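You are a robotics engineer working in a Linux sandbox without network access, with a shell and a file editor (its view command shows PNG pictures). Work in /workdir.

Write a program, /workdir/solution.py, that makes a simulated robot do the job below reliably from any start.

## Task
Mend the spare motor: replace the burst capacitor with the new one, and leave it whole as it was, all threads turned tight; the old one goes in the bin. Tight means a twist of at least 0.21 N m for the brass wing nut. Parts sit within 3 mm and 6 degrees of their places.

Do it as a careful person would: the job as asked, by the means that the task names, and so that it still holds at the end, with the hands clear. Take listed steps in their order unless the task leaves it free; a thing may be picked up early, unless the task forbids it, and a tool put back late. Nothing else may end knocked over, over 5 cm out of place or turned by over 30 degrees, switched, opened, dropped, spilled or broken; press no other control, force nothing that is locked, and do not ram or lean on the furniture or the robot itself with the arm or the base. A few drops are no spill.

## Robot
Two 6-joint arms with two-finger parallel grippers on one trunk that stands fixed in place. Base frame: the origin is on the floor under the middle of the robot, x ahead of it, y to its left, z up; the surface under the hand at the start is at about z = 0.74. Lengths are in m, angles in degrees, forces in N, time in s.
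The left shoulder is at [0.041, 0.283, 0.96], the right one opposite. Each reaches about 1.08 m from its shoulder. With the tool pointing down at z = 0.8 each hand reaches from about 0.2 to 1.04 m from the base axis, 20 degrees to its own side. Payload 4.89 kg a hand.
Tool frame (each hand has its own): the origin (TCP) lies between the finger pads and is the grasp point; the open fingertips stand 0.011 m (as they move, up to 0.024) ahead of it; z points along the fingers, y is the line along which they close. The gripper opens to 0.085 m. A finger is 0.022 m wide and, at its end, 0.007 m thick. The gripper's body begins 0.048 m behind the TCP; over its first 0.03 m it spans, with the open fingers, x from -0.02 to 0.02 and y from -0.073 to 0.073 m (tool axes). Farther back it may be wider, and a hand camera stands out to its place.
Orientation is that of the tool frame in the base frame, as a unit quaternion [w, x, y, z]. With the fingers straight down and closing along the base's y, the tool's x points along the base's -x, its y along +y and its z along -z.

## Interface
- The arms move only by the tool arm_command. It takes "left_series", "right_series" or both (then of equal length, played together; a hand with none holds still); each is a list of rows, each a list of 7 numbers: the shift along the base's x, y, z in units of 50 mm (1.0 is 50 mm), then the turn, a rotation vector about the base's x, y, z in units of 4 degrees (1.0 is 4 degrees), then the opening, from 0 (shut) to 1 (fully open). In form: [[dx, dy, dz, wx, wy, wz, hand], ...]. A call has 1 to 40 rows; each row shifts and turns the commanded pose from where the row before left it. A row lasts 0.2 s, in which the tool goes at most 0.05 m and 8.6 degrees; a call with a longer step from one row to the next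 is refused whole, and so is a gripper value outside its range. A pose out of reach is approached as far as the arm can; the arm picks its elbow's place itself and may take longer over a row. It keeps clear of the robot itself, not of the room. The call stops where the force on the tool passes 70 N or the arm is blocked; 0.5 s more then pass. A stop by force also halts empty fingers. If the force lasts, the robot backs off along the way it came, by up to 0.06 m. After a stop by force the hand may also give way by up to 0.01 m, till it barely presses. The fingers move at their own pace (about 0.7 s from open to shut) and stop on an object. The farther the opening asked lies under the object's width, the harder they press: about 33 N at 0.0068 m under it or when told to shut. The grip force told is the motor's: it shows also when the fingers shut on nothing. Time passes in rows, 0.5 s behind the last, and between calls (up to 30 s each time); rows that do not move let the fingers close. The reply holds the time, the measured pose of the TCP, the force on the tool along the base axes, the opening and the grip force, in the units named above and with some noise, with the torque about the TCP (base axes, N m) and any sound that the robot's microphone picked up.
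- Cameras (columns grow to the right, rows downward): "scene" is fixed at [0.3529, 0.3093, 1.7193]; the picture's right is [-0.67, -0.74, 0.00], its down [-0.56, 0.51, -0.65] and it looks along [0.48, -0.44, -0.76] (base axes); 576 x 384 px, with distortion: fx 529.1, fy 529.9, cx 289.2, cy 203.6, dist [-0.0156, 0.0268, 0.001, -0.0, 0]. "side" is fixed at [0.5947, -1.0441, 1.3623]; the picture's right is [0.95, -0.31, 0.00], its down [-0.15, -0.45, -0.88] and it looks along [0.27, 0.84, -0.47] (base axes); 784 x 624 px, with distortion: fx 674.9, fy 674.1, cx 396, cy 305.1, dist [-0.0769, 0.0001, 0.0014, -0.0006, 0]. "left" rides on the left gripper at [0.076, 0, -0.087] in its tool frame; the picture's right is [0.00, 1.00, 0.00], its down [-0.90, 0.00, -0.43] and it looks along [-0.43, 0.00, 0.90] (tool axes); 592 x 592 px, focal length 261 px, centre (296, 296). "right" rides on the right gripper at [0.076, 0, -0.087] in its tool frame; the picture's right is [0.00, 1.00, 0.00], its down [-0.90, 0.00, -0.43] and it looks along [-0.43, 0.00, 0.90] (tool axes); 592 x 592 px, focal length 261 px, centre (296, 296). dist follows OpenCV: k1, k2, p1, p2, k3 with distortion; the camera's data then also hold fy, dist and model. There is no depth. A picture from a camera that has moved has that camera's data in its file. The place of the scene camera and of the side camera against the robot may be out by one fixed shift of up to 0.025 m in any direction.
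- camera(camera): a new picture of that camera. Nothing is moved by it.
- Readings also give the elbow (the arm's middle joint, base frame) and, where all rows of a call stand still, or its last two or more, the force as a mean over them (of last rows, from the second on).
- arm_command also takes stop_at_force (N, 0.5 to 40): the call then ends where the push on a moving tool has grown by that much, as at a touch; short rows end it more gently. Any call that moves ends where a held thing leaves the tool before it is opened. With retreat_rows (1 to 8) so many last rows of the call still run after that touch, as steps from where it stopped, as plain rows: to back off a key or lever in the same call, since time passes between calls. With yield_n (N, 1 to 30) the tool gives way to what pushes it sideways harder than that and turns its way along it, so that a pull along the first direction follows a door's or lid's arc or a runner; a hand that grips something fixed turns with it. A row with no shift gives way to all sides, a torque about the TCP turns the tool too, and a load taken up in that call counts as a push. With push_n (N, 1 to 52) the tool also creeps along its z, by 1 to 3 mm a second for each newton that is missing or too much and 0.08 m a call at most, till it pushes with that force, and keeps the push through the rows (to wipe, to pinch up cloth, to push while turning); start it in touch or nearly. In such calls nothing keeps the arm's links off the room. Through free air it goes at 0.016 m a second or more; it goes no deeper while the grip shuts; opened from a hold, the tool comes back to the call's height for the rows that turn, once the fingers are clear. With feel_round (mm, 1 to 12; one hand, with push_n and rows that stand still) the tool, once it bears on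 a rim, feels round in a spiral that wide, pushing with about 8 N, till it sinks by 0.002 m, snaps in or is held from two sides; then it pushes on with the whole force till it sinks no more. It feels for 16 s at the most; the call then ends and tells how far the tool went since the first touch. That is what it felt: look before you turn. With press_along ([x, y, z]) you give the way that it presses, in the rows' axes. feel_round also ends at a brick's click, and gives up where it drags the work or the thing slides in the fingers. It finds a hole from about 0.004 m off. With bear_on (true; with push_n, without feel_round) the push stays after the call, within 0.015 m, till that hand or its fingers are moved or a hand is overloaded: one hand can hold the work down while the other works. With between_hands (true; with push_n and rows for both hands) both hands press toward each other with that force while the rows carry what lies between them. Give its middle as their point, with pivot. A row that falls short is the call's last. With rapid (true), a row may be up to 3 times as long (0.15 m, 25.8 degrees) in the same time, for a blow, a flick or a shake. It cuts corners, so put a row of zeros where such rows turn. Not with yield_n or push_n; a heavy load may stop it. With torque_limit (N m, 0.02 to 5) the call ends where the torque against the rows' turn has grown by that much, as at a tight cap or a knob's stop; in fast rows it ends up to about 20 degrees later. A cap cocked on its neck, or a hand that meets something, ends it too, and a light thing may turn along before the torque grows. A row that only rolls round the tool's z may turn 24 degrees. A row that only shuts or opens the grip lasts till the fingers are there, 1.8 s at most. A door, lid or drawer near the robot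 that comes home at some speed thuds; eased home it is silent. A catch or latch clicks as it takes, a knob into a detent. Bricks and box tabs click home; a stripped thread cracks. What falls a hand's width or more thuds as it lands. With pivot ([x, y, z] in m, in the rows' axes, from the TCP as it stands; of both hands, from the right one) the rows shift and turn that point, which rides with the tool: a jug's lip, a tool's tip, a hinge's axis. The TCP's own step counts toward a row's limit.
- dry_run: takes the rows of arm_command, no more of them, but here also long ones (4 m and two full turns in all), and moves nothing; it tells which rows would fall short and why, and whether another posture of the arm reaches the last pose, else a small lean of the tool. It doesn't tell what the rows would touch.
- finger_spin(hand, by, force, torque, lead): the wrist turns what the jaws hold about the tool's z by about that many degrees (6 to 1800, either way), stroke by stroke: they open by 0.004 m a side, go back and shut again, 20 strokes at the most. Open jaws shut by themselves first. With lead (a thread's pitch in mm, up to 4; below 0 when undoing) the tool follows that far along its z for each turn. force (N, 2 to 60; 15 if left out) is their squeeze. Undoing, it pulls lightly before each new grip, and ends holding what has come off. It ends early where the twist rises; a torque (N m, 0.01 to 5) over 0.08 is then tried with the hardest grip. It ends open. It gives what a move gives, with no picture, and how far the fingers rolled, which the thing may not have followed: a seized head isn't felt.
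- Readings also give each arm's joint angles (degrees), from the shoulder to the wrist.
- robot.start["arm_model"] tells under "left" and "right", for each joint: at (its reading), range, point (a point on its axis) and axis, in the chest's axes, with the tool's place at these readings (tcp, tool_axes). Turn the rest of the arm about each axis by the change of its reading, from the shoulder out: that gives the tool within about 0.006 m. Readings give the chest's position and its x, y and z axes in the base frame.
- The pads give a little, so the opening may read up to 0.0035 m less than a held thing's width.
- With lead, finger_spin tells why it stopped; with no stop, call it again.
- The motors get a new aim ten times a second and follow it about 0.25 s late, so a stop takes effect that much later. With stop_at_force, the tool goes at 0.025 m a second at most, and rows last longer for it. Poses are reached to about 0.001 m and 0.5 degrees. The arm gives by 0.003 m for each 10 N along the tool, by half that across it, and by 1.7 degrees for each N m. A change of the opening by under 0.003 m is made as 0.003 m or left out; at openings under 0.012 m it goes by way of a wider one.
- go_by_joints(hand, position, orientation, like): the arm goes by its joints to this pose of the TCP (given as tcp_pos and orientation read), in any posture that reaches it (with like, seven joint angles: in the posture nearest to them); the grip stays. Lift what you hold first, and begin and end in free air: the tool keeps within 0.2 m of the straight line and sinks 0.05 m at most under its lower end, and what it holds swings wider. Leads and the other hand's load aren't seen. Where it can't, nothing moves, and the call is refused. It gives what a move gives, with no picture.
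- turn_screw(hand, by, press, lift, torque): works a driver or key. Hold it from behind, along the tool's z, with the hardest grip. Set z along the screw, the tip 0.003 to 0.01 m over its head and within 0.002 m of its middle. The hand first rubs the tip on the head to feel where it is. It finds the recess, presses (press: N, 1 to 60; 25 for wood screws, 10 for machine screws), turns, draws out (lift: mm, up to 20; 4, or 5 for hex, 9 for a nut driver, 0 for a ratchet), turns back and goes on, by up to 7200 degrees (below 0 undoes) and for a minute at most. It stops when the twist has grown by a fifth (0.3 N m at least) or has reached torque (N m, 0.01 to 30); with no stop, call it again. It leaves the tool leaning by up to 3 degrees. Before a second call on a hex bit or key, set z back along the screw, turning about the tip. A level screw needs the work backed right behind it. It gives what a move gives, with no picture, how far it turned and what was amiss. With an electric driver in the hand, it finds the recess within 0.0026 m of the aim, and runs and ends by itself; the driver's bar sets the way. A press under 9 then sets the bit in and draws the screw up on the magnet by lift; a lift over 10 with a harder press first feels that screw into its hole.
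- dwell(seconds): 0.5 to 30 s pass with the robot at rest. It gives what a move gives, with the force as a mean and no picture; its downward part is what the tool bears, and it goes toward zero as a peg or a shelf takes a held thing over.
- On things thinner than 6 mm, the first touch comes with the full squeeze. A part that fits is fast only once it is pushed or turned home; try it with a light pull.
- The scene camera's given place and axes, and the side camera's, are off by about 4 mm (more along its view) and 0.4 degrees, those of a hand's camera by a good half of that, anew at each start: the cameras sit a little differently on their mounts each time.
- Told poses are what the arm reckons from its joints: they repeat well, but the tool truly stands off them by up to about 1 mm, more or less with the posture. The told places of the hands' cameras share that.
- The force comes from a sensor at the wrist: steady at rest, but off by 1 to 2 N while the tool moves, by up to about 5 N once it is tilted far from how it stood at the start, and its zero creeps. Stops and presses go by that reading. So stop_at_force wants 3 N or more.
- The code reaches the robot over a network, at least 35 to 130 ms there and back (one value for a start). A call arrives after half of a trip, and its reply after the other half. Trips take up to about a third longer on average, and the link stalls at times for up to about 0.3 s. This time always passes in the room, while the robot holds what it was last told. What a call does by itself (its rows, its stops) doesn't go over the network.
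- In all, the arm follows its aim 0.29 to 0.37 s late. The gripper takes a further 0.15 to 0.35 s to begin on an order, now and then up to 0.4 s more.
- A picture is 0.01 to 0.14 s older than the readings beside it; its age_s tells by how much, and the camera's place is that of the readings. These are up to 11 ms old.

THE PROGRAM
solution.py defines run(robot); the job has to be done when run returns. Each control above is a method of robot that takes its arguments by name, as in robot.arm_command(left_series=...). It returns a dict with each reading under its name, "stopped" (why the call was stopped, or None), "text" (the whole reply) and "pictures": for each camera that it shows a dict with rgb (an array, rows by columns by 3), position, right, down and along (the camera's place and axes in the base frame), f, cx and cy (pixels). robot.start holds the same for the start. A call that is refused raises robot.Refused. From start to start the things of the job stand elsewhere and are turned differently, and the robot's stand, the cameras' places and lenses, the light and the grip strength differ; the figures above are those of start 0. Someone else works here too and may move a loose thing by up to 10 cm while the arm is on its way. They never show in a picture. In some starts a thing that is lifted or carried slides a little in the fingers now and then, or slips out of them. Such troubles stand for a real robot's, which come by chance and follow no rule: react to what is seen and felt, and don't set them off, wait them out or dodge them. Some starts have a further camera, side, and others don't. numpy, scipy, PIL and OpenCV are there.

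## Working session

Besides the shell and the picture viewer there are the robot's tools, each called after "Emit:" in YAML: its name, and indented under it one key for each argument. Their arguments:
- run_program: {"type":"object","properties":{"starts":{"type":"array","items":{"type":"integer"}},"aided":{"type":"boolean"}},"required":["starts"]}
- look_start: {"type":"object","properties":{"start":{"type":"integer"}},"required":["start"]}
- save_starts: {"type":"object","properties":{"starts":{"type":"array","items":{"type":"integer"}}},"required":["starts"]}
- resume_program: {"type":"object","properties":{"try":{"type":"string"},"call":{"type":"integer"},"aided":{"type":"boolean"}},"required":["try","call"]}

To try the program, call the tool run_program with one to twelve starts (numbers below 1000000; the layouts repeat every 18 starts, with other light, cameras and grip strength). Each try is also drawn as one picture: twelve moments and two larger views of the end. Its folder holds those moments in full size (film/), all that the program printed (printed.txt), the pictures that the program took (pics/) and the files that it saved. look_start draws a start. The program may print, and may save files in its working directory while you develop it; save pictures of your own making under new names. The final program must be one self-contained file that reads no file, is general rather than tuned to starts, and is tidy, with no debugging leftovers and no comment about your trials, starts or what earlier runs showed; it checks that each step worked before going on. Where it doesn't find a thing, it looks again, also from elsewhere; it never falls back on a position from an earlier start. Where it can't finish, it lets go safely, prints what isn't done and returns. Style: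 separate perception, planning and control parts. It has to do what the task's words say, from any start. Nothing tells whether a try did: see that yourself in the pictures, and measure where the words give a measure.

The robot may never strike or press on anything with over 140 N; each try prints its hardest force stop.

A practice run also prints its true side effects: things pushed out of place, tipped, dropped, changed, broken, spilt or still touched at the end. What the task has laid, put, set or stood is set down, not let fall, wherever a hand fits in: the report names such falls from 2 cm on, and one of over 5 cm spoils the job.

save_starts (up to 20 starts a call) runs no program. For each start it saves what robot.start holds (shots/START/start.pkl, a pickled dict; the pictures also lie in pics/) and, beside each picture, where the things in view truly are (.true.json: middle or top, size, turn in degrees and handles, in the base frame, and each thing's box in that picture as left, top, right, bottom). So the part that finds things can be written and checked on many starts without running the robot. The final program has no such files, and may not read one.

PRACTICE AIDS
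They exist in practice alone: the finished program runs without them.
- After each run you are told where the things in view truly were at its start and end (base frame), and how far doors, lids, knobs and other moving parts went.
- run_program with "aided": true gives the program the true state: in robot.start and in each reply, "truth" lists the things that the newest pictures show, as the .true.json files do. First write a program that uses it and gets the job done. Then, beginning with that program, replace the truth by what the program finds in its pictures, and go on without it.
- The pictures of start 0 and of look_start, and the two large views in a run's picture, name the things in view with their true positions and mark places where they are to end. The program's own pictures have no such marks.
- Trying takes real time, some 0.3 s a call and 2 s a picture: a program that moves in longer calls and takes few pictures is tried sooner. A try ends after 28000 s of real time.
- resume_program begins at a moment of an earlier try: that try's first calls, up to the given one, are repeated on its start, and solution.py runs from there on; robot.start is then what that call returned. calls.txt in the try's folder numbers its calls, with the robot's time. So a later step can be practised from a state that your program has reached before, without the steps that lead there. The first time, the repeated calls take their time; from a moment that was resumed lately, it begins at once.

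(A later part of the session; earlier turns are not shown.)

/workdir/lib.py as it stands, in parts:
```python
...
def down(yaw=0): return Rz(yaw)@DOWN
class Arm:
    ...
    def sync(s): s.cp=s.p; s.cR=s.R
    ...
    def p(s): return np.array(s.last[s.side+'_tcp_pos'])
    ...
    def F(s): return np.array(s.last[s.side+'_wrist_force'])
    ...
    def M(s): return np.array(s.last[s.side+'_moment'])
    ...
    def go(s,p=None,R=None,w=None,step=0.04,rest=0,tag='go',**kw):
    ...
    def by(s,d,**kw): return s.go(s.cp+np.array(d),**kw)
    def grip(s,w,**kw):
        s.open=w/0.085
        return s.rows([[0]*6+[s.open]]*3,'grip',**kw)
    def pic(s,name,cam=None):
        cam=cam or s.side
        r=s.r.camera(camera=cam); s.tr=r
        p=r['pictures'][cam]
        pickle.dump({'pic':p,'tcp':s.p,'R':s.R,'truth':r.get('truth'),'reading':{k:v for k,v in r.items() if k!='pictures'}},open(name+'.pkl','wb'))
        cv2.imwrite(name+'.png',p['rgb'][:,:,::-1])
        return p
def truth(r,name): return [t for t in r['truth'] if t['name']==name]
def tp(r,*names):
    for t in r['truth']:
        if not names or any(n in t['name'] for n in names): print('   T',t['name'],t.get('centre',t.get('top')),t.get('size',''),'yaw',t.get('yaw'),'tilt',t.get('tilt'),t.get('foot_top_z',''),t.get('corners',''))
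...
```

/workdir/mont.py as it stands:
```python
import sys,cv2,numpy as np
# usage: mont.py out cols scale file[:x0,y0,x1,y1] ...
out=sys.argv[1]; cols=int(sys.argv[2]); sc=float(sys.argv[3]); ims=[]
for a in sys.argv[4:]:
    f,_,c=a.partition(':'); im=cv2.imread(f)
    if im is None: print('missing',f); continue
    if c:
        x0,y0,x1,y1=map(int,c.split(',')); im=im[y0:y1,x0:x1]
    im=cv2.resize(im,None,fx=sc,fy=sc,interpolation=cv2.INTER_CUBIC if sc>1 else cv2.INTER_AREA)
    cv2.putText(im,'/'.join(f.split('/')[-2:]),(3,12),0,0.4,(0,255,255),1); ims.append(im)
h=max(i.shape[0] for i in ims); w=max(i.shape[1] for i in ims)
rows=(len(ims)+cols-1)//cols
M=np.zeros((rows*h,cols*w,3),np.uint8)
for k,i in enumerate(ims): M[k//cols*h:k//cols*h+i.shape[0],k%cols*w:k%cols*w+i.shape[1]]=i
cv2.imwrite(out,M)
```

Emit:
resume_program:
  try: "006_start4"
  call: 199
  aided: true

```text
start 4: the program ran to its end; ended at 517 s after 96 calls; force stops 0; side effects: start plug green is still touched; picture: runs/007_start4/film.png
truly, at the start (base frame, m): new capacitor middle [0.8, -0.256, 0.789], turned -29.0 degrees; green terminal hood middle [0.755, -0.05, 0.881], turned -90.0 degrees; brass wing nut middle [0.755, 0.006, 0.9], turned -90.0 degrees; brass wing nut middle [0.755, -0.106, 0.9], turned -90.0 degrees; burst capacitor middle [0.753, -0.05, 0.813], turned -90.0 degrees; scrap tray top [0.838, 0.278, 0.744], turned -89.0 degrees; green motor lead middle [0.81, -0.105, 0.829]; black motor lead middle [0.81, 0.004, 0.829]
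truly, at the end (base frame, m): new capacitor middle [0.8, -0.256, 0.789], turned -29.0 degrees; green terminal hood middle [0.65, -0.38, 0.773], turned -90.0 degrees; black push-on terminal middle [0.755, -0.038, 0.866], turned -90.0 degrees; green push-on terminal middle [0.784, -0.171, 0.793], turned -87.0 degrees; brass wing nut middle [0.619, -0.129, 0.749], turned -179.0 degrees; brass wing nut middle [0.619, -0.2, 0.749], turned -21.0 degrees; burst capacitor middle [0.753, -0.05, 0.813], turned -90.0 degrees; scrap tray top [0.838, 0.278, 0.744], turned -89.0 degrees; green motor lead middle [0.837, -0.13, 0.793]; black motor lead middle [0.81, 0.004, 0.829]; capacitor leaflet middle [0.988, -0.436, 0.873], turned -88.0 degrees
 -0.,  -2., 774.]), -90.0, 11) 0.01 [[0.817, -0.183, 0.763], [0.854, -0.11, 0.793], [0.845, -0.09, 0.84], [0.784, -0.178, 0.768]]
0.0 -0.127 90 0.7959 (array([ -0.,  -2., 774.]), -90.0, 13) (array([ -0.,  -2., 774.]), -90.0, 13) (array([ -0.,  -2., 774.]), -90.0, 13) 0.01 [[0.797, -0.183, 0.763], [0.85, -0.117, 0.798], [0.845, -0.09, 0.84], [0.764, -0.177, 0.768]]
-0.02 -0.127 90 0.7961 (array([  0.,  -0., 774.]), -89.0, 15) (array([  0.,  -1., 774.]), -89.0, 15) (array([ -1.,  -1., 774.]), -91.0, 14) 0.01 [[0.77, -0.182, 0.766], [0.845, -0.122, 0.805], [0.845, -0.09, 0.84], [0.743, -0.177, 0.768]]
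-0.035 -0.127 90 0.7959 (array([  2.,   0., 774.]), -88.0, 15) (array([  2.,   0., 774.]), -88.0, 15) (array([ -0.,   1., 774.]), -90.0, 13) 0.01 [[0.756, -0.18, 0.767], [0.841, -0.124, 0.813], [0.845, -0.09, 0.84], [0.729, -0.175, 0.769]]
-0.02 -0.127 120 0.7955 (array([ -1.,   4., 774.]), -78.0, 7) (array([ -1.,   4., 774.]), -78.0, 7) (array([ -2.,   3., 774.]), -59.0, 3) 0.01 [[0.741, -0.169, 0.768], [0.848, -0.116, 0.798], [0.845, -0.09, 0.84], [0.741, -0.169, 0.768]]
0.0 -0.127 120 0.7951 (array([ -2.,   1., 773.]), -65.0, 5) (array([ -2.,   1., 773.]), -65.0, 5) (array([ -1.,   2., 773.]), -59.0, 1) 0.01 [[0.761, -0.17, 0.767], [0.855, -0.108, 0.793], [0.845, -0.09, 0.84], [0.761, -0.17, 0.767]]
0.02 -0.127 120 0.7949 (array([ -3.,   2., 773.]), -62.0, 5) (array([ -3.,   2., 773.]), -62.0, 5) (array([ -2.,   2., 774.]), -61.0, 0) 0.01 [[0.781, -0.171, 0.767], [0.858, -0.1, 0.797], [0.845, -0.09, 0.84], [0.781, -0.171, 0.767]]
0.035 -0.127 120 0.7946 (array([ -1.,   2., 773.]), -62.0, 4) (array([ -1.,   2., 773.]), -62.0, 4) (array([ -1.,   2., 773.]), -60.0, 1) 0.01 [[0.83, -0.162, 0.764], [0.857, -0.096, 0.799], [0.845, -0.09, 0.84], [0.797, -0.171, 0.767]]
0.02 -0.135 60 0.794 (array([ -1.,   4., 773.]), -101.0, 2) (array([ -1.,   4., 773.]), -101.0, 2) (array([  1.,   4., 773.]), -121.0, 2) 0.01 [[0.813, -0.203, 0.763], [0.855, -0.123, 0.794], [0.845, -0.09, 0.84], [0.785, -0.184, 0.767]]
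0.0 -0.135 60 0.7942 (array([  3.,  11., 773.]), -97.0, 3) (array([  3.,  11., 773.]), -97.0, 3) (array([  5.,  12., 773.]), -116.0, 1) 0.0104 [[0.798, -0.194, 0.763], [0.852, -0.121, 0.8], [0.845, -0.09, 0.84], [0.769, -0.177, 0.767]]
0.03 -0.135 90 0.7945 (array([ -2.,  14., 773.]), -87.0, 4) (array([ -2.,  14., 773.]), -87.0, 4) (array([ -1.,  14., 773.]), -87.0, 0) 0.01 [[0.827, -0.174, 0.763], [0.856, -0.102, 0.796], [0.845, -0.09, 0.84], [0.793, -0.171, 0.767]]
```

```bash
cd /workdir; head -3 runs/007*/printed.txt; cd runs/007*; python3 ../../mont.py ../../v/a.png 6 1.5 $(ls -tr p*.png | sed 's/$/:200,240,390,400/')
```

```text
0.035 -0.127 90 0.7968 (array([ -3.,  -1., 774.]), -89.0, 10) (array([ -3.,  -2., 774.]), -88.0, 11) (array([ -1.,  -2., 775.]), -90.0, 9) 0.01 [[0.831, -0.183, 0.764], [0.855, -0.107, 0.794], [0.845, -0.09, 0.84], [0.798, -0.178, 0.769]]
0.02 -0.127 90 0.7959 (array([ -1.,  -2., 774.]), -90.0, 12) (array([ -1.,  -2., 774.]), -90.0, 12) (array([ -0.,  -2., 774.]), -90.0, 11) 0.01 [[0.817, -0.183, 0.763], [0.854, -0.11, 0.793], [0.845, -0.09, 0.84], [0.784, -0.178, 0.768]]
0.0 -0.127 90 0.7959 (array([ -0.,  -2., 774.]), -90.0, 13) (array([ -0.,  -2., 774.]), -90.0, 13) (array([ -0.,  -2., 774.]), -90.0, 13) 0.01 [[0.797, -0.183, 0.763], [0.85, -0.117, 0.798], [0.845, -0.09, 0.84], [0.764, -0.177, 0.768]]
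```

View /workdir/v/a.png

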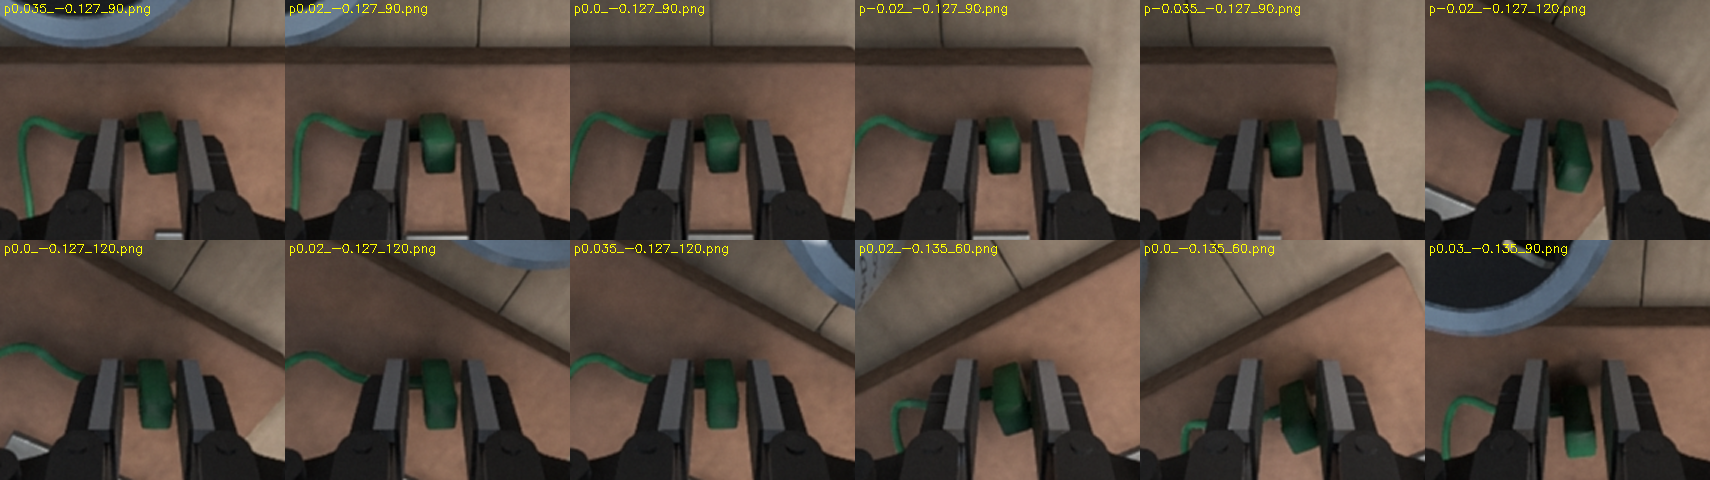

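```bash
cd /workdir; cat > e7.py <<'E'
def run(robot):
    a=Arm(robot,'right'); a.quiet=True
    S=np.array([0.7555,-0.0623,0.8895])
    def st():
        t=truth(a.last,'green push-on terminal')
        return (t[0]['centre'],t[0]['yaw'],t[0]['tilt']) if t else None
    for (x,y,yaw) in [(0,0,0),(1,0,0),(0,1,0),(2,0,0),(0,2,0),(0,-3,0),(-3,0,0),(0,0,8),(0,0,15)]:
        a.sync(); a.go(S+[x/1000,y/1000,0.014],down(90+yaw),rest=1); p0=a.p
        print('== off',x,y,yaw,np.round((p0-S)*1000,1))
        for k in range(7):
            a.by([0,0,-0.003],rest=2)
            print('  ',np.round((a.p-S)*1000,1),a.F,a.M[2])
            if a.F[2]>15: break
        print(st())
        a.by([0,0,0.03],step=0.003); print(st())
E
cat lib.py e7.py > solution.py
```

```text
(no output)
```

Emit:
resume_program:
  try: "006_start4"
  call: 195
  aided: true

```text
start 4: the program ran to its end; ended at 457 s after 75 calls; force stops 0; side effects: start plug green is still touched; picture: runs/008_start4/film.png
truly, at the start (base frame, m): new capacitor middle [0.8, -0.256, 0.789], turned -29.0 degrees; green terminal hood middle [0.755, -0.05, 0.881], turned -90.0 degrees; brass wing nut middle [0.755, 0.006, 0.9], turned -90.0 degrees; brass wing nut middle [0.755, -0.106, 0.9], turned -90.0 degrees; burst capacitor middle [0.753, -0.05, 0.813], turned -90.0 degrees; scrap tray top [0.838, 0.278, 0.744], turned -89.0 degrees; green motor lead middle [0.81, -0.105, 0.829]; black motor lead middle [0.81, 0.004, 0.829]
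truly, at the end (base frame, m): new capacitor middle [0.8, -0.256, 0.789], turned -29.0 degrees; green terminal hood middle [0.65, -0.38, 0.773], turned -90.0 degrees; black push-on terminal middle [0.755, -0.038, 0.866], turned -90.0 degrees; green push-on terminal middle [0.755, -0.062, 0.894], turned -75.0 degrees; brass wing nut middle [0.619, -0.129, 0.749], turned -179.0 degrees; brass wing nut middle [0.619, -0.2, 0.749], turned -21.0 degrees; burst capacitor middle [0.753, -0.05, 0.813], turned -89.0 degrees; scrap tray top [0.838, 0.278, 0.744], turned -89.0 degrees; green motor lead middle [0.805, -0.097, 0.845]; black motor lead middle [0.81, 0.004, 0.829]; bin middle [0.838, 0.278, 0.765], turned -89.0 degrees; capacitor leaflet middle [0.988, -0.436, 0.873], turned -88.0 degrees
.1 14.7] 0.0
([0.756, -0.062, 0.867], -90.0, 1)
([0.756, -0.062, 0.889], -90.0, 0)
== off 0 1 0 [ 0.3  0.7 14.3]
   [ 0.3  0.9 11. ] [ 0.1 -0.6  0.3] 0.01
   [0.4 0.9 7.8] [ 0.2 -0.4  0.5] 0.0
   [0.3 0.6 4.8] [ 0.  -1.4  0.3] 0.02
   [0.2 0.3 2.5] [-0.2 -2.1  0. ] 0.01
   [0.2 0.3 1.1] [-1.4 -3.6  3.9] 0.01
   [0.3 0.2 1. ] [-1.4 -2.7  9.6] 0.01
   [0.1 0.3 0.9] [-1.3 -3.8 14.7] 0.01
([0.755, -0.062, 0.867], -90.0, 1)
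([0.755, -0.061, 0.888], -90.0, 1)
== off 2 0 0 [ 2.5  0.  14.1]
   [ 2.4  0.  11. ] [-0.1  0.   0. ] -0.01
   [2.4 0.4 9.4] [-0.4 -0.4  3. ] 0.01
   [2.6 0.4 9.4] [-1.2 -1.   8.2] 0.02
   [2.9 0.4 9.4] [-2.1 -1.2 13.7] 0.01
   [2.9 0.1 9.3] [-2.  -0.5 18.9] 0.01
([0.758, -0.062, 0.875], -90.0, 1)
([0.757, -0.062, 0.894], -90.0, 0)
== off 0 2 0 [-0.4  1.6 14.1]
   [-0.1  1.7 11. ] [ 0.4 -0.2  0.8] 0.01
   [0.  1.7 8.7] [ 0.1 -0.4  0.4] 0.0
   [0.2 1.2 6.9] [ 0.1 -2.5  2.9] 0.01
   [0.3 0.5 2.1] [-0.5 -4.7  0.7] 0.0
   [0.3 0.4 1.3] [-0.8 -4.9  3.4] 0.0
   [0.4 0.4 1.2] [-2.  -5.4 10.6] 0.0
   [0.5 0.4 1.1] [-2.9 -5.4 14.2] 0.0
([0.755, -0.062, 0.867], -90.0, 0)
([0.755, -0.06, 0.889], -90.0, 1)
== off 0 -3 0 [ 0.4 -2.8 14. ]
   [ 0.3 -2.7 10.8] [-0.1 -0.7  0.1] 0.0
   [ 0.2 -2.7  7.9] [-0.2  0.2  0.9] 0.0
   [ 0.3 -1.5  6.8] [-0.5  3.1  4.6] 0.0
   [ 0.  -1.1  2.4] [0.2 5.9 0.6] 0.0
   [ 0.3 -0.7  1.1] [-0.5  3.8  4.7] 0.0
   [ 0.1 -0.8  1. ] [-0.3  4.6 10. ] -0.01
   [ 0.5 -0.6  0.9] [-2.2  2.8 15.9] 0.0
([0.755, -0.063, 0.867], -90.0, 0)
([0.755, -0.065, 0.888], -90.0, 0)
== off -3 0 0 [-2.9 -0.6 14.2]
   [-2.8 -0.5 11.3] [ 0.1 -0.4  0.4] 0.01
   [-2.6 -0.7  9.2] [ 0.5 -0.8  2.8] 0.01
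   [-2.4 -0.7  9.2] [-0.8 -0.9  8.1] 0.01
   [-2.3 -0.6  9.2] [-2.3 -1.5 13.9] 0.0
   [-2.2 -0.6  9.2] [-3.4 -2.1 19.6] 0.0
([0.753, -0.063, 0.875], -90.0, 0)
([0.753, -0.063, 0.895], -90.0, 0)
== off 0 0 8 [ 0.   0.6 14. ]
   [-0.1  0.3 11. ] [ 0.1 -1.1  0.4] 0.01
   [-0.1  0.4  8. ] [ 0.3 -0.7  0.5] 0.0
   [0.2 0.4 4.9] [ 1.  -0.9  0.3] 0.02
   [0.2 0.3 2. ] [ 0.  -1.1  0.6] 0.0
   [0.3 0.3 1. ] [-0.4 -1.3  4.5] 0.01
   [0.4 0.3 0.9] [-1.5 -1.6  9.9] 0.0
   [0.6 0.2 0.8] [-2.7 -2.3 15.3] 0.01
([0.756, -0.062, 0.867], -82.0, 0)
([0.755, -0.062, 0.889], -82.0, 0)
== off 0 0 15 [ 0.   0.1 14.2]
   [ 0.2  0.1 11.1] [-0.1 -0.5  0.1] 0.0
   [0.1 0.2 7.9] [ 0.4 -0.6  0. ] 0.01
   [0.2 0.2 6.5] [-0.4 -1.2  3.8] -0.01
   [0.2 0.2 6.5] [-1.3 -1.7 10.3] -0.02
   [0.1 0.3 6.5] [-1.  -2.9 15.7] -0.04
([0.755, -0.062, 0.872], -75.0, 1)
([0.755, -0.062, 0.894], -75.0, 1)
```

```bash
cd /workdir; cat runs/008*/printed.txt
```

```text
== off 0 0 0 [ 0.1  0.  14. ]
   [-0.2  0.1 10.7] [-0.2 -0.5  0. ] 0.0
   [0.  0.3 7.8] [-0.1 -0.4 -0.1] 0.0
   [-0.1  0.1  4.5] [-0.1 -0.9  0.2] 0.01
   [-0.2  0.   2.5] [ 0.  -0.7  0.2] 0.01
   [0.  0.1 1.1] [-0.2 -0.7  4.3] 0.01
   [0.3 0.  1. ] [-2.1 -1.9 10.2] 0.0
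   [0.2 0.1 0.9] [-1.5 -2.8 15.5] 0.01
([0.755, -0.062, 0.866], -90.0, 1)
([0.755, -0.062, 0.888], -90.0, 1)
== off 1 0 0 [ 0.9 -0.2 14.7]
   [ 1.  -0.2 11.2] [ 0.3 -0.6  0.3] 0.0
   [ 0.8 -0.4  8. ] [ 0.3 -0.4  0.1] 0.01
   [ 0.9 -0.2  5.6] [-0.1 -0.5  0. ] 0.02
   [ 0.6 -0.1  2.3] [-2.4 -0.3  0.1] 0.01
   [ 0.2 -0.2  1.2] [-1.4 -0.1  3.6] 0.0
   [ 0.2 -0.1  1.1] [-1.9 -0.4  9.2] 0.0
   [0.3 0.  1. ] [-3.1 -1.1 14.7] 0.0
([0.756, -0.062, 0.867], -90.0, 1)
([0.756, -0.062, 0.889], -90.0, 0)
== off 0 1 0 [ 0.3  0.7 14.3]
   [ 0.3  0.9 11. ] [ 0.1 -0.6  0.3] 0.01
   [0.4 0.9 7.8] [ 0.2 -0.4  0.5] 0.0
   [0.3 0.6 4.8] [ 0.  -1.4  0.3] 0.02
   [0.2 0.3 2.5] [-0.2 -2.1  0. ] 0.01
   [0.2 0.3 1.1] [-1.4 -3.6  3.9] 0.01
   [0.3 0.2 1. ] [-1.4 -2.7  9.6] 0.01
   [0.1 0.3 0.9] [-1.3 -3.8 14.7] 0.01
([0.755, -0.062, 0.867], -90.0, 1)
([0.755, -0.061, 0.888], -90.0, 1)
== off 2 0 0 [ 2.5  0.  14.1]
   [ 2.4  0.  11. ] [-0.1  0.   0. ] -0.01
   [2.4 0.4 9.4] [-0.4 -0.4  3. ] 0.01
   [2.6 0.4 9.4] [-1.2 -1.   8.2] 0.02
   [2.9 0.4 9.4] [-2.1 -1.2 13.7] 0.01
   [2.9 0.1 9.3] [-2.  -0.5 18.9] 0.01
([0.758, -0.062, 0.875], -90.0, 1)
([0.757, -0.062, 0.894], -90.0, 0)
== off 0 2 0 [-0.4  1.6 14.1]
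   [-0.1  1.7 11. ] [ 0.4 -0.2  0.8] 0.01
   [0.  1.7 8.7] [ 0.1 -0.4  0.4] 0.0
   [0.2 1.2 6.9] [ 0.1 -2.5  2.9] 0.01
   [0.3 0.5 2.1] [-0.5 -4.7  0.7] 0.0
   [0.3 0.4 1.3] [-0.8 -4.9  3.4] 0.0
   [0.4 0.4 1.2] [-2.  -5.4 10.6] 0.0
   [0.5 0.4 1.1] [-2.9 -5.4 14.2] 0.0
([0.755, -0.062, 0.867], -90.0, 0)
([0.755, -0.06, 0.889], -90.0, 1)
== off 0 -3 0 [ 0.4 -2.8 14. ]
   [ 0.3 -2.7 10.8] [-0.1 -0.7  0.1] 0.0
   [ 0.2 -2.7  7.9] [-0.2  0.2  0.9] 0.0
   [ 0.3 -1.5  6.8] [-0.5  3.1  4.6] 0.0
   [ 0.  -1.1  2.4] [0.2 5.9 0.6] 0.0
   [ 0.3 -0.7  1.1] [-0.5  3.8  4.7] 0.0
   [ 0.1 -0.8  1. ] [-0.3  4.6 10. ] -0.01
   [ 0.5 -0.6  0.9] [-2.2  2.8 15.9] 0.0
([0.755, -0.063, 0.867], -90.0, 0)
([0.755, -0.065, 0.888], -90.0, 0)
== off -3 0 0 [-2.9 -0.6 14.2]
   [-2.8 -0.5 11.3] [ 0.1 -0.4  0.4] 0.01
   [-2.6 -0.7  9.2] [ 0.5 -0.8  2.8] 0.01
   [-2.4 -0.7  9.2] [-0.8 -0.9  8.1] 0.01
   [-2.3 -0.6  9.2] [-2.3 -1.5 13.9] 0.0
   [-2.2 -0.6  9.2] [-3.4 -2.1 19.6] 0.0
([0.753, -0.063, 0.875], -90.0, 0)
([0.753, -0.063, 0.895], -90.0, 0)
== off 0 0 8 [ 0.   0.6 14. ]
   [-0.1  0.3 11. ] [ 0.1 -1.1  0.4] 0.01
   [-0.1  0.4  8. ] [ 0.3 -0.7  0.5] 0.0
   [0.2 0.4 4.9] [ 1.  -0.9  0.3] 0.02
   [0.2 0.3 2. ] [ 0.  -1.1  0.6] 0.0
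   [0.3 0.3 1. ] [-0.4 -1.3  4.5] 0.01
   [0.4 0.3 0.9] [-1.5 -1.6  9.9] 0.0
   [0.6 0.2 0.8] [-2.7 -2.3 15.3] 0.01
([0.756, -0.062, 0.867], -82.0, 0)
([0.755, -0.062, 0.889], -82.0, 0)
== off 0 0 15 [ 0.   0.1 14.2]
   [ 0.2  0.1 11.1] [-0.1 -0.5  0.1] 0.0
   [0.1 0.2 7.9] [ 0.4 -0.6  0. ] 0.01
   [0.2 0.2 6.5] [-0.4 -1.2  3.8] -0.01
   [0.2 0.2 6.5] [-1.3 -1.7 10.3] -0.02
   [0.1 0.3 6.5] [-1.  -2.9 15.7] -0.04
([0.755, -0.062, 0.872], -75.0, 1)
([0.755, -0.062, 0.894], -75.0, 1)
```

```bash
cd /workdir; cat > e8.py <<'E'
def run(robot):
    a=Arm(robot,'right')
    S=np.array([0.7555,-0.0623,0.8895])
    a.go(S+[0,0,0.014],down(90),rest=1)
    a.by([0,0,-0.018],step=0.003)
    for k in range(9):
        a.by([0,0,-0.003],rest=2)
        if 'click' in a.last['text']: break
    tp(a.last,'green push')
    a.by([0,0,0.012],step=0.003,rest=2)
    a.go(S+[0,0,0.024],step=0.003); tp(a.last,'green push')
E
cat lib.py e8.py > solution.py
cat > e9.py <<'E'
def run(robot):
    a=Arm(robot,'right')
    H=np.array([0.7555,-0.0505])
    a.go([H[0],H[1],0.95],down(90),w=0.062)
    a.go([H[0],H[1],0.848],step=0.01); a.pic('o0')
    a.grip(0); a.pic('o1')
    for k in range(8): a.by([0,0,0.003],rest=2)
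    tp(a.last,'burst')
    a.by([0,0,0.03],step=0.01); a.pic('o2')
    a.by([0,0,0.11]); a.go([0.68,0.12,1.0]); a.go([0.68,0.12,0.84]); a.by([0,0,-0.03],stop_at_force=4,step=0.003)
    a.grip(0.07); a.by([0,0,0.17]); 
    a.go([H[0],H[1],0.95],down(0),w=0.085); a.pic('cup0')
    a.go([H[0],H[1],0.93],down(90),w=0.085); a.pic('cup1')
    N=truth(a.tr,'new capacitor')[0]; c=N['centre']; yaw=N['yaw']; print(N)
    k=np.array([np.cos(np.radians(yaw-90)),np.sin(np.radians(yaw-90))]); c=np.array(c[:2])-0.002*k
    a.go([c[0],c[1],0.93],down(yaw)); a.go([c[0],c[1],0.824],w=0.062); a.pic('new0')
    a.grip(0); a.by([0,0,0.17]); a.pic('new1'); tp(a.tr,'new')
    a.go([H[0],H[1],0.99],down(-90)); a.go([H[0],H[1],0.885]); a.pic('new2')
    for k in range(18):
        a.by([0,0,-0.003],rest=2)
        if 'click' in a.last['text'] or a.F[2]>40: break
    tp(a.last,'new')
    a.grip(0.062); a.by([0,0,0.1]); a.pic('new3'); tp(a.tr,'new')
E
```

```text
(no output)
```

Emit:
resume_program:
  try: "006_start4"
  call: 195
  aided: true

```text
start 4: the program ran to its end; ended at 371 s after 13 calls; force stops 0; side effects: start plug green is still touched; picture: runs/009_start4/film.png
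truly, at the start (base frame, m): new capacitor middle [0.8, -0.256, 0.789], turned -29.0 degrees; green terminal hood middle [0.755, -0.05, 0.881], turned -90.0 degrees; brass wing nut middle [0.755, 0.006, 0.9], turned -90.0 degrees; brass wing nut middle [0.755, -0.106, 0.9], turned -90.0 degrees; burst capacitor middle [0.753, -0.05, 0.813], turned -90.0 degrees; scrap tray top [0.838, 0.278, 0.744], turned -89.0 degrees; green motor lead middle [0.81, -0.105, 0.829]; black motor lead middle [0.81, 0.004, 0.829]
truly, at the end (base frame, m): new capacitor middle [0.8, -0.256, 0.789], turned -29.0 degrees; green terminal hood middle [0.65, -0.38, 0.773], turned -90.0 degrees; black push-on terminal middle [0.755, -0.038, 0.866], turned -90.0 degrees; green push-on terminal middle [0.755, -0.062, 0.893], turned -90.0 degrees; brass wing nut middle [0.619, -0.129, 0.749], turned -179.0 degrees; brass wing nut middle [0.619, -0.2, 0.749], turned -21.0 degrees; burst capacitor middle [0.753, -0.05, 0.813], turned -90.0 degrees; scrap tray top [0.838, 0.278, 0.744], turned -89.0 degrees; green motor lead middle [0.806, -0.102, 0.844]; black motor lead middle [0.81, 0.004, 0.829]; bin middle [0.838, 0.278, 0.765], turned -89.0 degrees; capacitor leaflet middle [0.988, -0.436, 0.873], turned -88.0 degrees
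go       t=352 p=[755.2 -62.  903. ] yaw=89.8 tilt=[ 0.2 -0.2] F=[ 0.2 -0.2  0.5] M=[0.04 0.03 0.  ] w=10.0 g=33.0 
go       t=354 p=[755.6 -62.1 890.4] yaw=89.8 tilt=[0.1 0.2] F=[-1.7 -1.7 10.6] M=[0.04 0.06 0.  ] w=10.0 g=32.5 
go       t=356 p=[755.8 -62.2 890.3] yaw=89.8 tilt=[0.1 0.2] F=[-2.7 -2.1 15.9] M=[-0.01  0.08 -0.01] w=10.0 g=33.0 
go       t=357 p=[755.5 -62.6 889.3] yaw=89.8 tilt=[0.1 0.1] F=[-3.1 -3.9 20. ] M=[-0.1   0.14  0.01] w=10.0 g=32.4 
       ['heard: snap']
go       t=358 p=[755.5 -62.6 889.3] yaw=89.8 tilt=[0.2 0.1] F=[-5.  -2.5 25.6] M=[-0.13  0.18 -0.01] w=10.0 g=32.7 
go       t=359 p=[755.5 -62.6 889.2] yaw=89.8 tilt=[0.2 0.1] F=[-6.3 -3.1 31.3] M=[-0.14  0.21  0.  ] w=10.0 g=32.5 
go       t=361 p=[755.4 -62.7 889.2] yaw=89.9 tilt=[0.3 0.2] F=[-7.7 -3.6 36.8] M=[-0.16  0.23 -0.01] w=10.0 g=32.9 
go       t=362 p=[755.4 -62.7 889.1] yaw=89.9 tilt=[0.4 0.2] F=[-9.3 -4.3 42.3] M=[-0.17  0.25 -0.01] w=10.0 g=32.8 
go       t=363 p=[755.3 -62.6 888.1] yaw=89.9 tilt=[0.5 0.3] F=[-8.  -6.6 44.5] M=[-0.01  0.32  0.01] w=10.0 g=32.4 
go       t=364 p=[755.3 -62.4 886.5] yaw=90.0 tilt=[0.4 0.2] F=[-11.   -5.6  47.4] M=[-0.1   0.34  0.  ] w=10.0 g=33.2 
go       t=366 p=[755.3 -62.4 886.4] yaw=90.0 tilt=[0.5 0.3] F=[-12.4  -6.1  53.1] M=[-0.12  0.35  0.01] w=10.0 g=33.4 
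   T green push-on terminal [0.755, -0.062, 0.865] [0.012, 0.01, 0.026] yaw -90.0 tilt 0 [0.852, 0.878] 
go       t=368 p=[755.3 -62.4 886.5] yaw=90.0 tilt=[0.4 0.2] F=[-7.4 -3.7 30.4] M=[-0.05  0.14  0.01] w=10.0 g=32.9 
go       t=371 p=[755.2 -62.1 914. ] yaw=89.8 tilt=[-0.1  0.2] F=[ 0.  -0.2 -0.2] M=[0.02 0.01 0.  ] w=10.0 g=31.7 
       ['heard: pop']
   T green push-on terminal [0.755, -0.062, 0.893] [0.012, 0.01, 0.026] yaw -90.0 tilt 0 [0.88, 0.906]
```

```bash
cd /workdir; cat lib.py e9.py > solution.py
```

```text
(no output)
```

Emit:
resume_program:
  try: "006_start4"
  call: 236
  aided: true

```text
start 4: the program ran to its end; ended at 473 s after 55 calls; force stops 0; side effects: none; picture: runs/010_start4/film.png
truly, at the start (base frame, m): new capacitor middle [0.8, -0.256, 0.789], turned -29.0 degrees; green terminal hood middle [0.755, -0.05, 0.881], turned -90.0 degrees; brass wing nut middle [0.755, 0.006, 0.9], turned -90.0 degrees; brass wing nut middle [0.755, -0.106, 0.9], turned -90.0 degrees; burst capacitor middle [0.753, -0.05, 0.813], turned -90.0 degrees; scrap tray top [0.838, 0.278, 0.744], turned -89.0 degrees; green motor lead middle [0.81, -0.105, 0.829]; black motor lead middle [0.81, 0.004, 0.829]
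truly, at the end (base frame, m): new capacitor middle [0.753, -0.051, 0.813], turned -90.0 degrees; green terminal hood middle [0.65, -0.38, 0.773], turned -90.0 degrees; black push-on terminal middle [0.764, 0.06, 0.772], turned -91.0 degrees; green push-on terminal middle [0.765, -0.159, 0.772], turned -89.0 degrees; brass wing nut middle [0.619, -0.129, 0.749], turned -179.0 degrees; brass wing nut middle [0.619, -0.2, 0.749], turned -21.0 degrees; burst capacitor middle [0.677, 0.12, 0.789], turned -89.0 degrees; scrap tray top [0.838, 0.278, 0.744], turned -89.0 degrees; green motor lead middle [0.83, -0.132, 0.796]; black motor lead middle [0.829, 0.034, 0.795]; bin middle [0.838, 0.278, 0.765], turned -89.0 degrees
 p=[754.4 -50.8 882.2] yaw=-90.0 tilt=[0.1 0.2] F=[ 0.2 -0.3 -0.9] M=[0.05 0.01 0.  ] w=44.8 g=32.9 
go       t=450 p=[754.1 -50.8 879.1] yaw=-90.0 tilt=[0.1 0.2] F=[-0.1 -0.7 -1. ] M=[ 0.11 -0.02  0.  ] w=44.8 g=32.4 
go       t=451 p=[754.2 -50.7 875.6] yaw=-90.0 tilt=[0.1 0.2] F=[ 0.2 -0.3 -0.9] M=[0.05 0.03 0.02] w=44.8 g=32.5 
go       t=452 p=[754.6 -50.3 872.9] yaw=-90.0 tilt=[0.3 0.3] F=[ 1.5  0.5 -1.2] M=[ 0.16 -0.12  0.01] w=44.8 g=32.4 
go       t=453 p=[754.9 -50.7 870.7] yaw=-90.0 tilt=[0.4 0.4] F=[ 2.3  0.9 -0.2] M=[ 0.2  -0.17  0.01] w=44.8 g=33.1 
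go       t=455 p=[754.3 -50.6 867.9] yaw=-90.0 tilt=[0.6 0.4] F=[ 3.4  0.7 -0.5] M=[ 0.18 -0.15  0.03] w=44.8 g=32.5 
go       t=456 p=[754.8 -50.9 864.8] yaw=-90.0 tilt=[0.4 0.4] F=[ 2.4  1.3 -0.1] M=[ 0.2  -0.13  0.02] w=44.8 g=32.8 
go       t=457 p=[754.7 -50.9 861.9] yaw=-90.0 tilt=[0.6 0.4] F=[3.6 1.  0. ] M=[ 0.21 -0.19  0.03] w=44.8 g=33.0 
go       t=458 p=[754.7 -50.9 858.7] yaw=-90.0 tilt=[0.4 0.4] F=[ 3.8  1.3 -0.8] M=[ 0.24 -0.06  0.02] w=44.8 g=32.6 
go       t=460 p=[754.3 -50.6 855.9] yaw=-90.0 tilt=[0.6 0.4] F=[4.  1.6 0.3] M=[ 0.2  -0.22  0.03] w=44.8 g=32.2 
go       t=461 p=[754.8 -50.9 852.8] yaw=-90.0 tilt=[0.4 0.4] F=[3.5 1.8 0. ] M=[ 0.15 -0.13  0.02] w=44.8 g=32.2 
go       t=462 p=[754.8 -51.1 849.4] yaw=-90.0 tilt=[0.4 0.4] F=[2.9 1.7 0.1] M=[ 0.16 -0.14  0.02] w=44.8 g=32.5 
go       t=463 p=[754.8 -50.6 848. ] yaw=-90.0 tilt=[0.5 0.3] F=[3.2 0.7 3.2] M=[ 0.18 -0.15  0.03] w=44.8 g=33.0 
go       t=464 p=[755.1 -50.6 847.9] yaw=-90.0 tilt=[0.3 0.3] F=[0.5 1.2 9.7] M=[ 0.11 -0.03  0.01] w=44.8 g=33.0 
go       t=466 p=[755.2 -50.4 847.9] yaw=-90.0 tilt=[0.2 0.1] F=[ 0.1  1.2 13.4] M=[0.03 0.08 0.  ] w=44.8 g=32.9 
go       t=467 p=[755.3 -50.4 847.8] yaw=-90.2 tilt=[0.2 0.3] F=[-3.1  0.7 19.9] M=[0.   0.02 0.  ] w=44.8 g=32.8 
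go       t=468 p=[755.2 -50.4 847.7] yaw=-90.0 tilt=[0.4 0.2] F=[-5.3 -1.6 25.5] M=[0.04 0.14 0.  ] w=44.8 g=32.4 
go       t=469 p=[755.2 -50.4 847.6] yaw=-90.0 tilt=[0.4 0.2] F=[-3.1 -3.  30.2] M=[0.12 0.21 0.02] w=44.8 g=32.6 
   T new capacitor [0.753, -0.05, 0.813] [0.045, 0.049, 0.098] yaw -90.0 tilt 0 [0.764, 0.862] 
grip     t=472 p=[755.1 -50.4 847.6] yaw=-90.0 tilt=[0.4 0.2] F=[ 0.3 -1.1  0.1] M=[0.16 0.04 0.  ] w=62.0 g=0.1 
go       t=473 p=[754.4 -51.5 930.4] yaw=-90.2 tilt=[-0.1  0.2] F=[ 0.3 -0.8 -0.3] M=[ 0.12  0.05 -0.01] w=62.0 g=0.1 
   T new capacitor [0.753, -0.051, 0.813] [0.045, 0.049, 0.098] yaw -90.0 tilt 0 [0.764, 0.862]
```

```bash
cd /workdir; cut -c1-150 runs/010*/printed.txt | head -32; cd runs/010*;  python3 ../../mont.py ../../v/a.png 4 1.5 {o0,o1,o2,cup0,cup1,new0,new1,new2,new3}.png:150,180,440,480
```

```text
go       t=402 p=[754.8 -50.9 949.5] yaw=89.8 tilt=[0. 0.] F=[ 0.3 -0.5 -0.1] M=[ 0.07  0.03 -0.01] w=62.4 g=0.0 
go       t=405 p=[754.7 -50.8 847.2] yaw=89.7 tilt=[0. 0.] F=[ 0.1 -0.1  0.8] M=[0.02 0.02 0.01] w=62.4 g=0.0 
grip     t=407 p=[754.8 -50.8 847.4] yaw=89.7 tilt=[0. 0.] F=[ 0.3 -0.2  0.4] M=[0.02 0.03 0.  ] w=44.8 g=32.7 
go       t=408 p=[754.8 -51.1 850.2] yaw=89.7 tilt=[0. 0.] F=[-0.1 -0.8 -1. ] M=[ 0.12 -0.02 -0.01] w=44.8 g=32.0 
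go       t=410 p=[755.  -50.8 853.4] yaw=89.6 tilt=[0. 0.] F=[ 0.2 -0.8 -1.6] M=[0.13 0.04 0.  ] w=44.8 g=32.6 
go       t=411 p=[755.2 -50.8 856.2] yaw=89.6 tilt=[0. 0.] F=[ 0.1 -0.3 -1.7] M=[ 0.05  0.01 -0.01] w=44.8 g=32.4 
go       t=412 p=[754.9 -51.  859.6] yaw=89.7 tilt=[0. 0.] F=[ 0.8 -0.4 -1.5] M=[ 0.07  0.09 -0.01] w=44.8 g=32.6 
go       t=413 p=[754.6 -51.  862.9] yaw=89.7 tilt=[0. 0.] F=[ 0.5 -0.6 -1.8] M=[ 0.08  0.03 -0.01] w=44.8 g=32.3 
go       t=414 p=[754.8 -50.8 865.2] yaw=89.7 tilt=[0. 0.] F=[ 0.  -0.5 -1.6] M=[ 0.06  0.01 -0.01] w=44.8 g=32.6 
go       t=416 p=[754.9 -50.7 868.6] yaw=89.7 tilt=[0. 0.] F=[ 0.  -0.4 -1.3] M=[ 0.05  0.   -0.01] w=44.8 g=32.5 
go       t=417 p=[755.1 -50.9 871.7] yaw=89.7 tilt=[0. 0.] F=[-0.4 -0.8 -1.4] M=[ 0.13 -0.05  0.  ] w=44.8 g=32.4 
   T burst capacitor [0.752, -0.05, 0.837] [0.045, 0.049, 0.098] yaw -89.0 tilt 0 [0.788, 0.886] 
go       t=418 p=[754.6 -50.8 901. ] yaw=89.7 tilt=[0. 0.] F=[ 0.  -0.4 -1.3] M=[ 0.06  0.   -0.01] w=44.8 g=32.7 
go       t=420 p=[ 754.2  -51.1 1012. ] yaw=89.6 tilt=[-0.2  0. ] F=[ 0.3 -0.4 -1.2] M=[0.05 0.05 0.  ] w=44.8 g=31.9 
go       t=422 p=[678.6 119.1 999.6] yaw=89.6 tilt=[0. 0.] F=[ 0.2 -0.8 -1.2] M=[ 0.12  0.02 -0.01] w=44.8 g=32.6 
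go       t=423 p=[679.3 119.7 839.7] yaw=89.7 tilt=[0.  0.2] F=[ 0.1 -0.6 -1.1] M=[0.09 0.02 0.  ] w=44.8 g=33.1 
go       t=425 p=[679.4 119.6 823.6] yaw=89.7 tilt=[0.  0.2] F=[ 0.2 -0.2  0.3] M=[0.08 0.01 0.01] w=44.8 g=32.8 stopped in row 9 (right hand): the fo
grip     t=427 p=[679.4 119.6 823.6] yaw=89.7 tilt=[0.  0.2] F=[-0.1 -0.4  0.3] M=[ 0.07 -0.02  0.01] w=70.0 g=0.1 
go       t=429 p=[679.  119.5 993. ] yaw=89.7 tilt=[0.  0.2] F=[-0.1 -0.1  0.2] M=[ 0.02 -0.02 -0.01] w=70.0 g=0.1 
go       t=432 p=[755.  -51.  950.2] yaw=0.2 tilt=[-0.2  0.1] F=[ 0.2 -0.6 -0.1] M=[0.08 0.03 0.  ] w=84.8 g=0.1 
go       t=435 p=[755.1 -50.9 929.4] yaw=90.2 tilt=[-0.1 -0.2] F=[-0.1 -0.3  0.6] M=[ 0.06 -0.02  0.  ] w=84.8 g=0.1 
{'name': 'new capacitor', 'centre': [0.8, -0.256, 0.789], 'size': [0.045, 0.049, 0.098], 'yaw': -29.0, 'tilt': 0, 'foot_top_z': [0.74, 0.838]}
go       t=439 p=[ 800.1 -255.1  929.6] yaw=-29.0 tilt=[-0.4  0.4] F=[ 0.2 -0.4  0.4] M=[0.06 0.05 0.01] w=84.8 g=0.0 
go       t=440 p=[ 799.6 -255.1  824.2] yaw=-29.0 tilt=[-0.1  0.1] F=[ 0.3 -0.1  0.4] M=[0.02 0.04 0.  ] w=62.0 g=0.1 
grip     t=442 p=[ 799.9 -255.1  823.9] yaw=-29.0 tilt=[-0.1  0. ] F=[ 0.1 -0.1  0. ] M=[ 0.02 -0.01  0.  ] w=44.8 g=32.7 
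go       t=444 p=[ 799.6 -255.4  994.4] yaw=-29.0 tilt=[-0.2  0.2] F=[ 0.  -0.5 -1. ] M=[0.07 0.   0.  ] w=44.8 g=32.5 
   T new capacitor [0.799, -0.257, 0.959] [0.045, 0.049, 0.098] yaw -29.0 tilt 0 [0.91, 1.008] 
go       t=446 p=[753.7 -50.6 990.2] yaw=-89.7 tilt=[0.1 0.1] F=[ 0.1 -0.8 -1.8] M=[0.12 0.   0.01] w=44.8 g=32.3 
go       t=447 p=[754.3 -50.8 884.8] yaw=-89.8 tilt=[0.1 0.2] F=[ 1.  0. -1.] M=[ 0.01  0.13 -0.01] w=44.8 g=32.6 
go       t=448 p=[754.4 -50.8 882.2] yaw=-90.0 tilt=[0.1 0.2] F=[ 0.2 -0.3 -0.9] M=[0.05 0.01 0.  ] w=44.8 g=32.9 
go       t=450 p=[754.1 -50.8 879.1] yaw=-90.0 tilt=[0.1 0.2] F=[-0.1 -0.7 -1. ] M=[ 0.11 -0.02  0.  ] w=44.8 g=32.4 
go       t=451 p=[754.2 -50.7 875.6] yaw=-90.0 tilt=[0.1 0.2] F=[ 0.2 -0.3 -0.9] M=[0.05 0.03 0.02] w=44.8 g=32.5 
```

```bash
cd /workdir; cat > e6.py <<'E'
def run(robot):
    a=Arm(robot,'right'); a.quiet=True
    H=np.array([0.755,-0.05])
    def st():
        t=truth(a.last,'green push-on terminal')
        return (np.round((np.array(t[0]['centre'])-[*H,0])*1000).tolist(),t[0]['yaw'],t[0]['tilt']) if t else None
    for (x,y,yaw) in [(0.03,-0.127,105),(0.015,-0.127,105),(0.0,-0.127,105),(0.03,-0.127,120),(0.015,-0.127,120),(0.03,-0.135,90),(0.015,-0.135,90),(0.0,-0.135,90),(0.03,-0.135,75),(0.015,-0.135,75)]:
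        a.go([H[0]+x,H[1]+y,a.cp[2]],down(yaw))
        a.go([H[0]+x,H[1]+y,0.802])
        a.by([0,0,-0.012],stop_at_force=3,step=0.002); z=a.p[2]; s0=st()
        a.grip(0.034); s1=st()
        a.last=robot.dwell(seconds=10); s2=st(); a.pic(f'p{x}_{y}_{yaw}')
        c=np.array(s2[0])/1000
        a.go([H[0]+c[0],H[1]+c[1],0.796])
        a.grip(0); s3=st()
        print(x,y,yaw,z,s0,s1,s2,s3,a.w)
        a.by([0,0,0.02])
E
cat lib.py e6.py > solution.py
```

```text
(no output)
```

Emit:
resume_program:
  try: "006_start4"
  call: 199
  aided: true

```text
start 4: the program ran to its end; ended at 549 s after 90 calls; force stops 0; side effects: start plug green is still touched; picture: runs/011_start4/film.png
truly, at the start (base frame, m): new capacitor middle [0.8, -0.256, 0.789], turned -29.0 degrees; green terminal hood middle [0.755, -0.05, 0.881], turned -90.0 degrees; brass wing nut middle [0.755, 0.006, 0.9], turned -90.0 degrees; brass wing nut middle [0.755, -0.106, 0.9], turned -90.0 degrees; burst capacitor middle [0.753, -0.05, 0.813], turned -90.0 degrees; scrap tray top [0.838, 0.278, 0.744], turned -89.0 degrees; green motor lead middle [0.81, -0.105, 0.829]; black motor lead middle [0.81, 0.004, 0.829]
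truly, at the end (base frame, m): new capacitor middle [0.8, -0.256, 0.789], turned -29.0 degrees; green terminal hood middle [0.65, -0.38, 0.773], turned -90.0 degrees; black push-on terminal middle [0.755, -0.038, 0.866], turned -90.0 degrees; green push-on terminal middle [0.767, -0.181, 0.794], turned -106.0 degrees; brass wing nut middle [0.619, -0.129, 0.749], turned -179.0 degrees; brass wing nut middle [0.619, -0.2, 0.749], turned -21.0 degrees; burst capacitor middle [0.753, -0.05, 0.813], turned -90.0 degrees; scrap tray top [0.838, 0.278, 0.744], turned -89.0 degrees; green motor lead middle [0.829, -0.146, 0.794]; black motor lead middle [0.81, 0.004, 0.829]; capacitor leaflet middle [0.988, -0.436, 0.873], turned -88.0 degrees
0.03 -0.127 105 0.7968 ([30.0, -127.0, 773.0], -75.0, 1) ([33.0, -127.0, 774.0], -76.0, 11) ([33.0, -127.0, 774.0], -76.0, 11) ([33.0, -128.0, 774.0], -76.0, 8) 0.01
0.015 -0.127 105 0.7956 ([15.0, -129.0, 774.0], -75.0, 8) ([21.0, -126.0, 774.0], -78.0, 11) ([21.0, -126.0, 774.0], -78.0, 10) ([21.0, -127.0, 774.0], -74.0, 7) 0.01
0.0 -0.127 105 0.7956 ([0.0, -128.0, 774.0], -74.0, 8) ([4.0, -125.0, 774.0], -79.0, 9) ([4.0, -124.0, 774.0], -81.0, 9) ([3.0, -123.0, 773.0], -74.0, 1) 0.01
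0.03 -0.127 120 0.7956 ([29.0, -126.0, 773.0], -60.0, 1) ([31.0, -125.0, 774.0], -65.0, 7) ([31.0, -125.0, 774.0], -65.0, 7) ([31.0, -124.0, 774.0], -59.0, 1) 0.0104
0.015 -0.127 120 0.7952 ([14.0, -126.0, 773.0], -59.0, 0) ([17.0, -124.0, 774.0], -68.0, 7) ([17.0, -124.0, 774.0], -68.0, 7) ([17.0, -123.0, 773.0], -59.0, 1) 0.01
0.03 -0.135 90 0.7963 ([30.0, -135.0, 773.0], -89.0, 1) ([28.0, -135.0, 774.0], -82.0, 8) ([28.0, -135.0, 774.0], -81.0, 8) ([28.0, -138.0, 774.0], -91.0, 7) 0.01
0.015 -0.135 90 0.7962 ([15.0, -137.0, 774.0], -90.0, 7) ([14.0, -135.0, 774.0], -81.0, 9) ([14.0, -135.0, 774.0], -81.0, 9) ([14.0, -134.0, 773.0], -91.0, 3) 0.01
0.0 -0.135 90 0.7962 ([0.0, -135.0, 773.0], -91.0, 2) ([1.0, -133.0, 774.0], -82.0, 8) ([1.0, -132.0, 774.0], -82.0, 8) ([0.0, -131.0, 773.0], -91.0, 3) 0.01
0.03 -0.135 75 0.7957 ([30.0, -133.0, 773.0], -105.0, 3) ([27.0, -131.0, 774.0], -97.0, 7) ([27.0, -131.0, 774.0], -97.0, 7) ([27.0, -132.0, 773.0], -106.0, 1) 0.01
0.015 -0.135 75 0.7963 ([14.0, -136.0, 773.0], -106.0, 1) ([12.0, -132.0, 774.0], -87.0, 7) ([12.0, -132.0, 774.0], -87.0, 7) ([12.0, -130.0, 774.0], -106.0, 3) 0.01
```

```bash
cd /workdir; cd runs/011*; python3 ../../mont.py ../../v/a.png 5 1.5 $(ls -tr p*.png | sed 's/$/:180,230,400,400/')
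```

```text
(no output)
```

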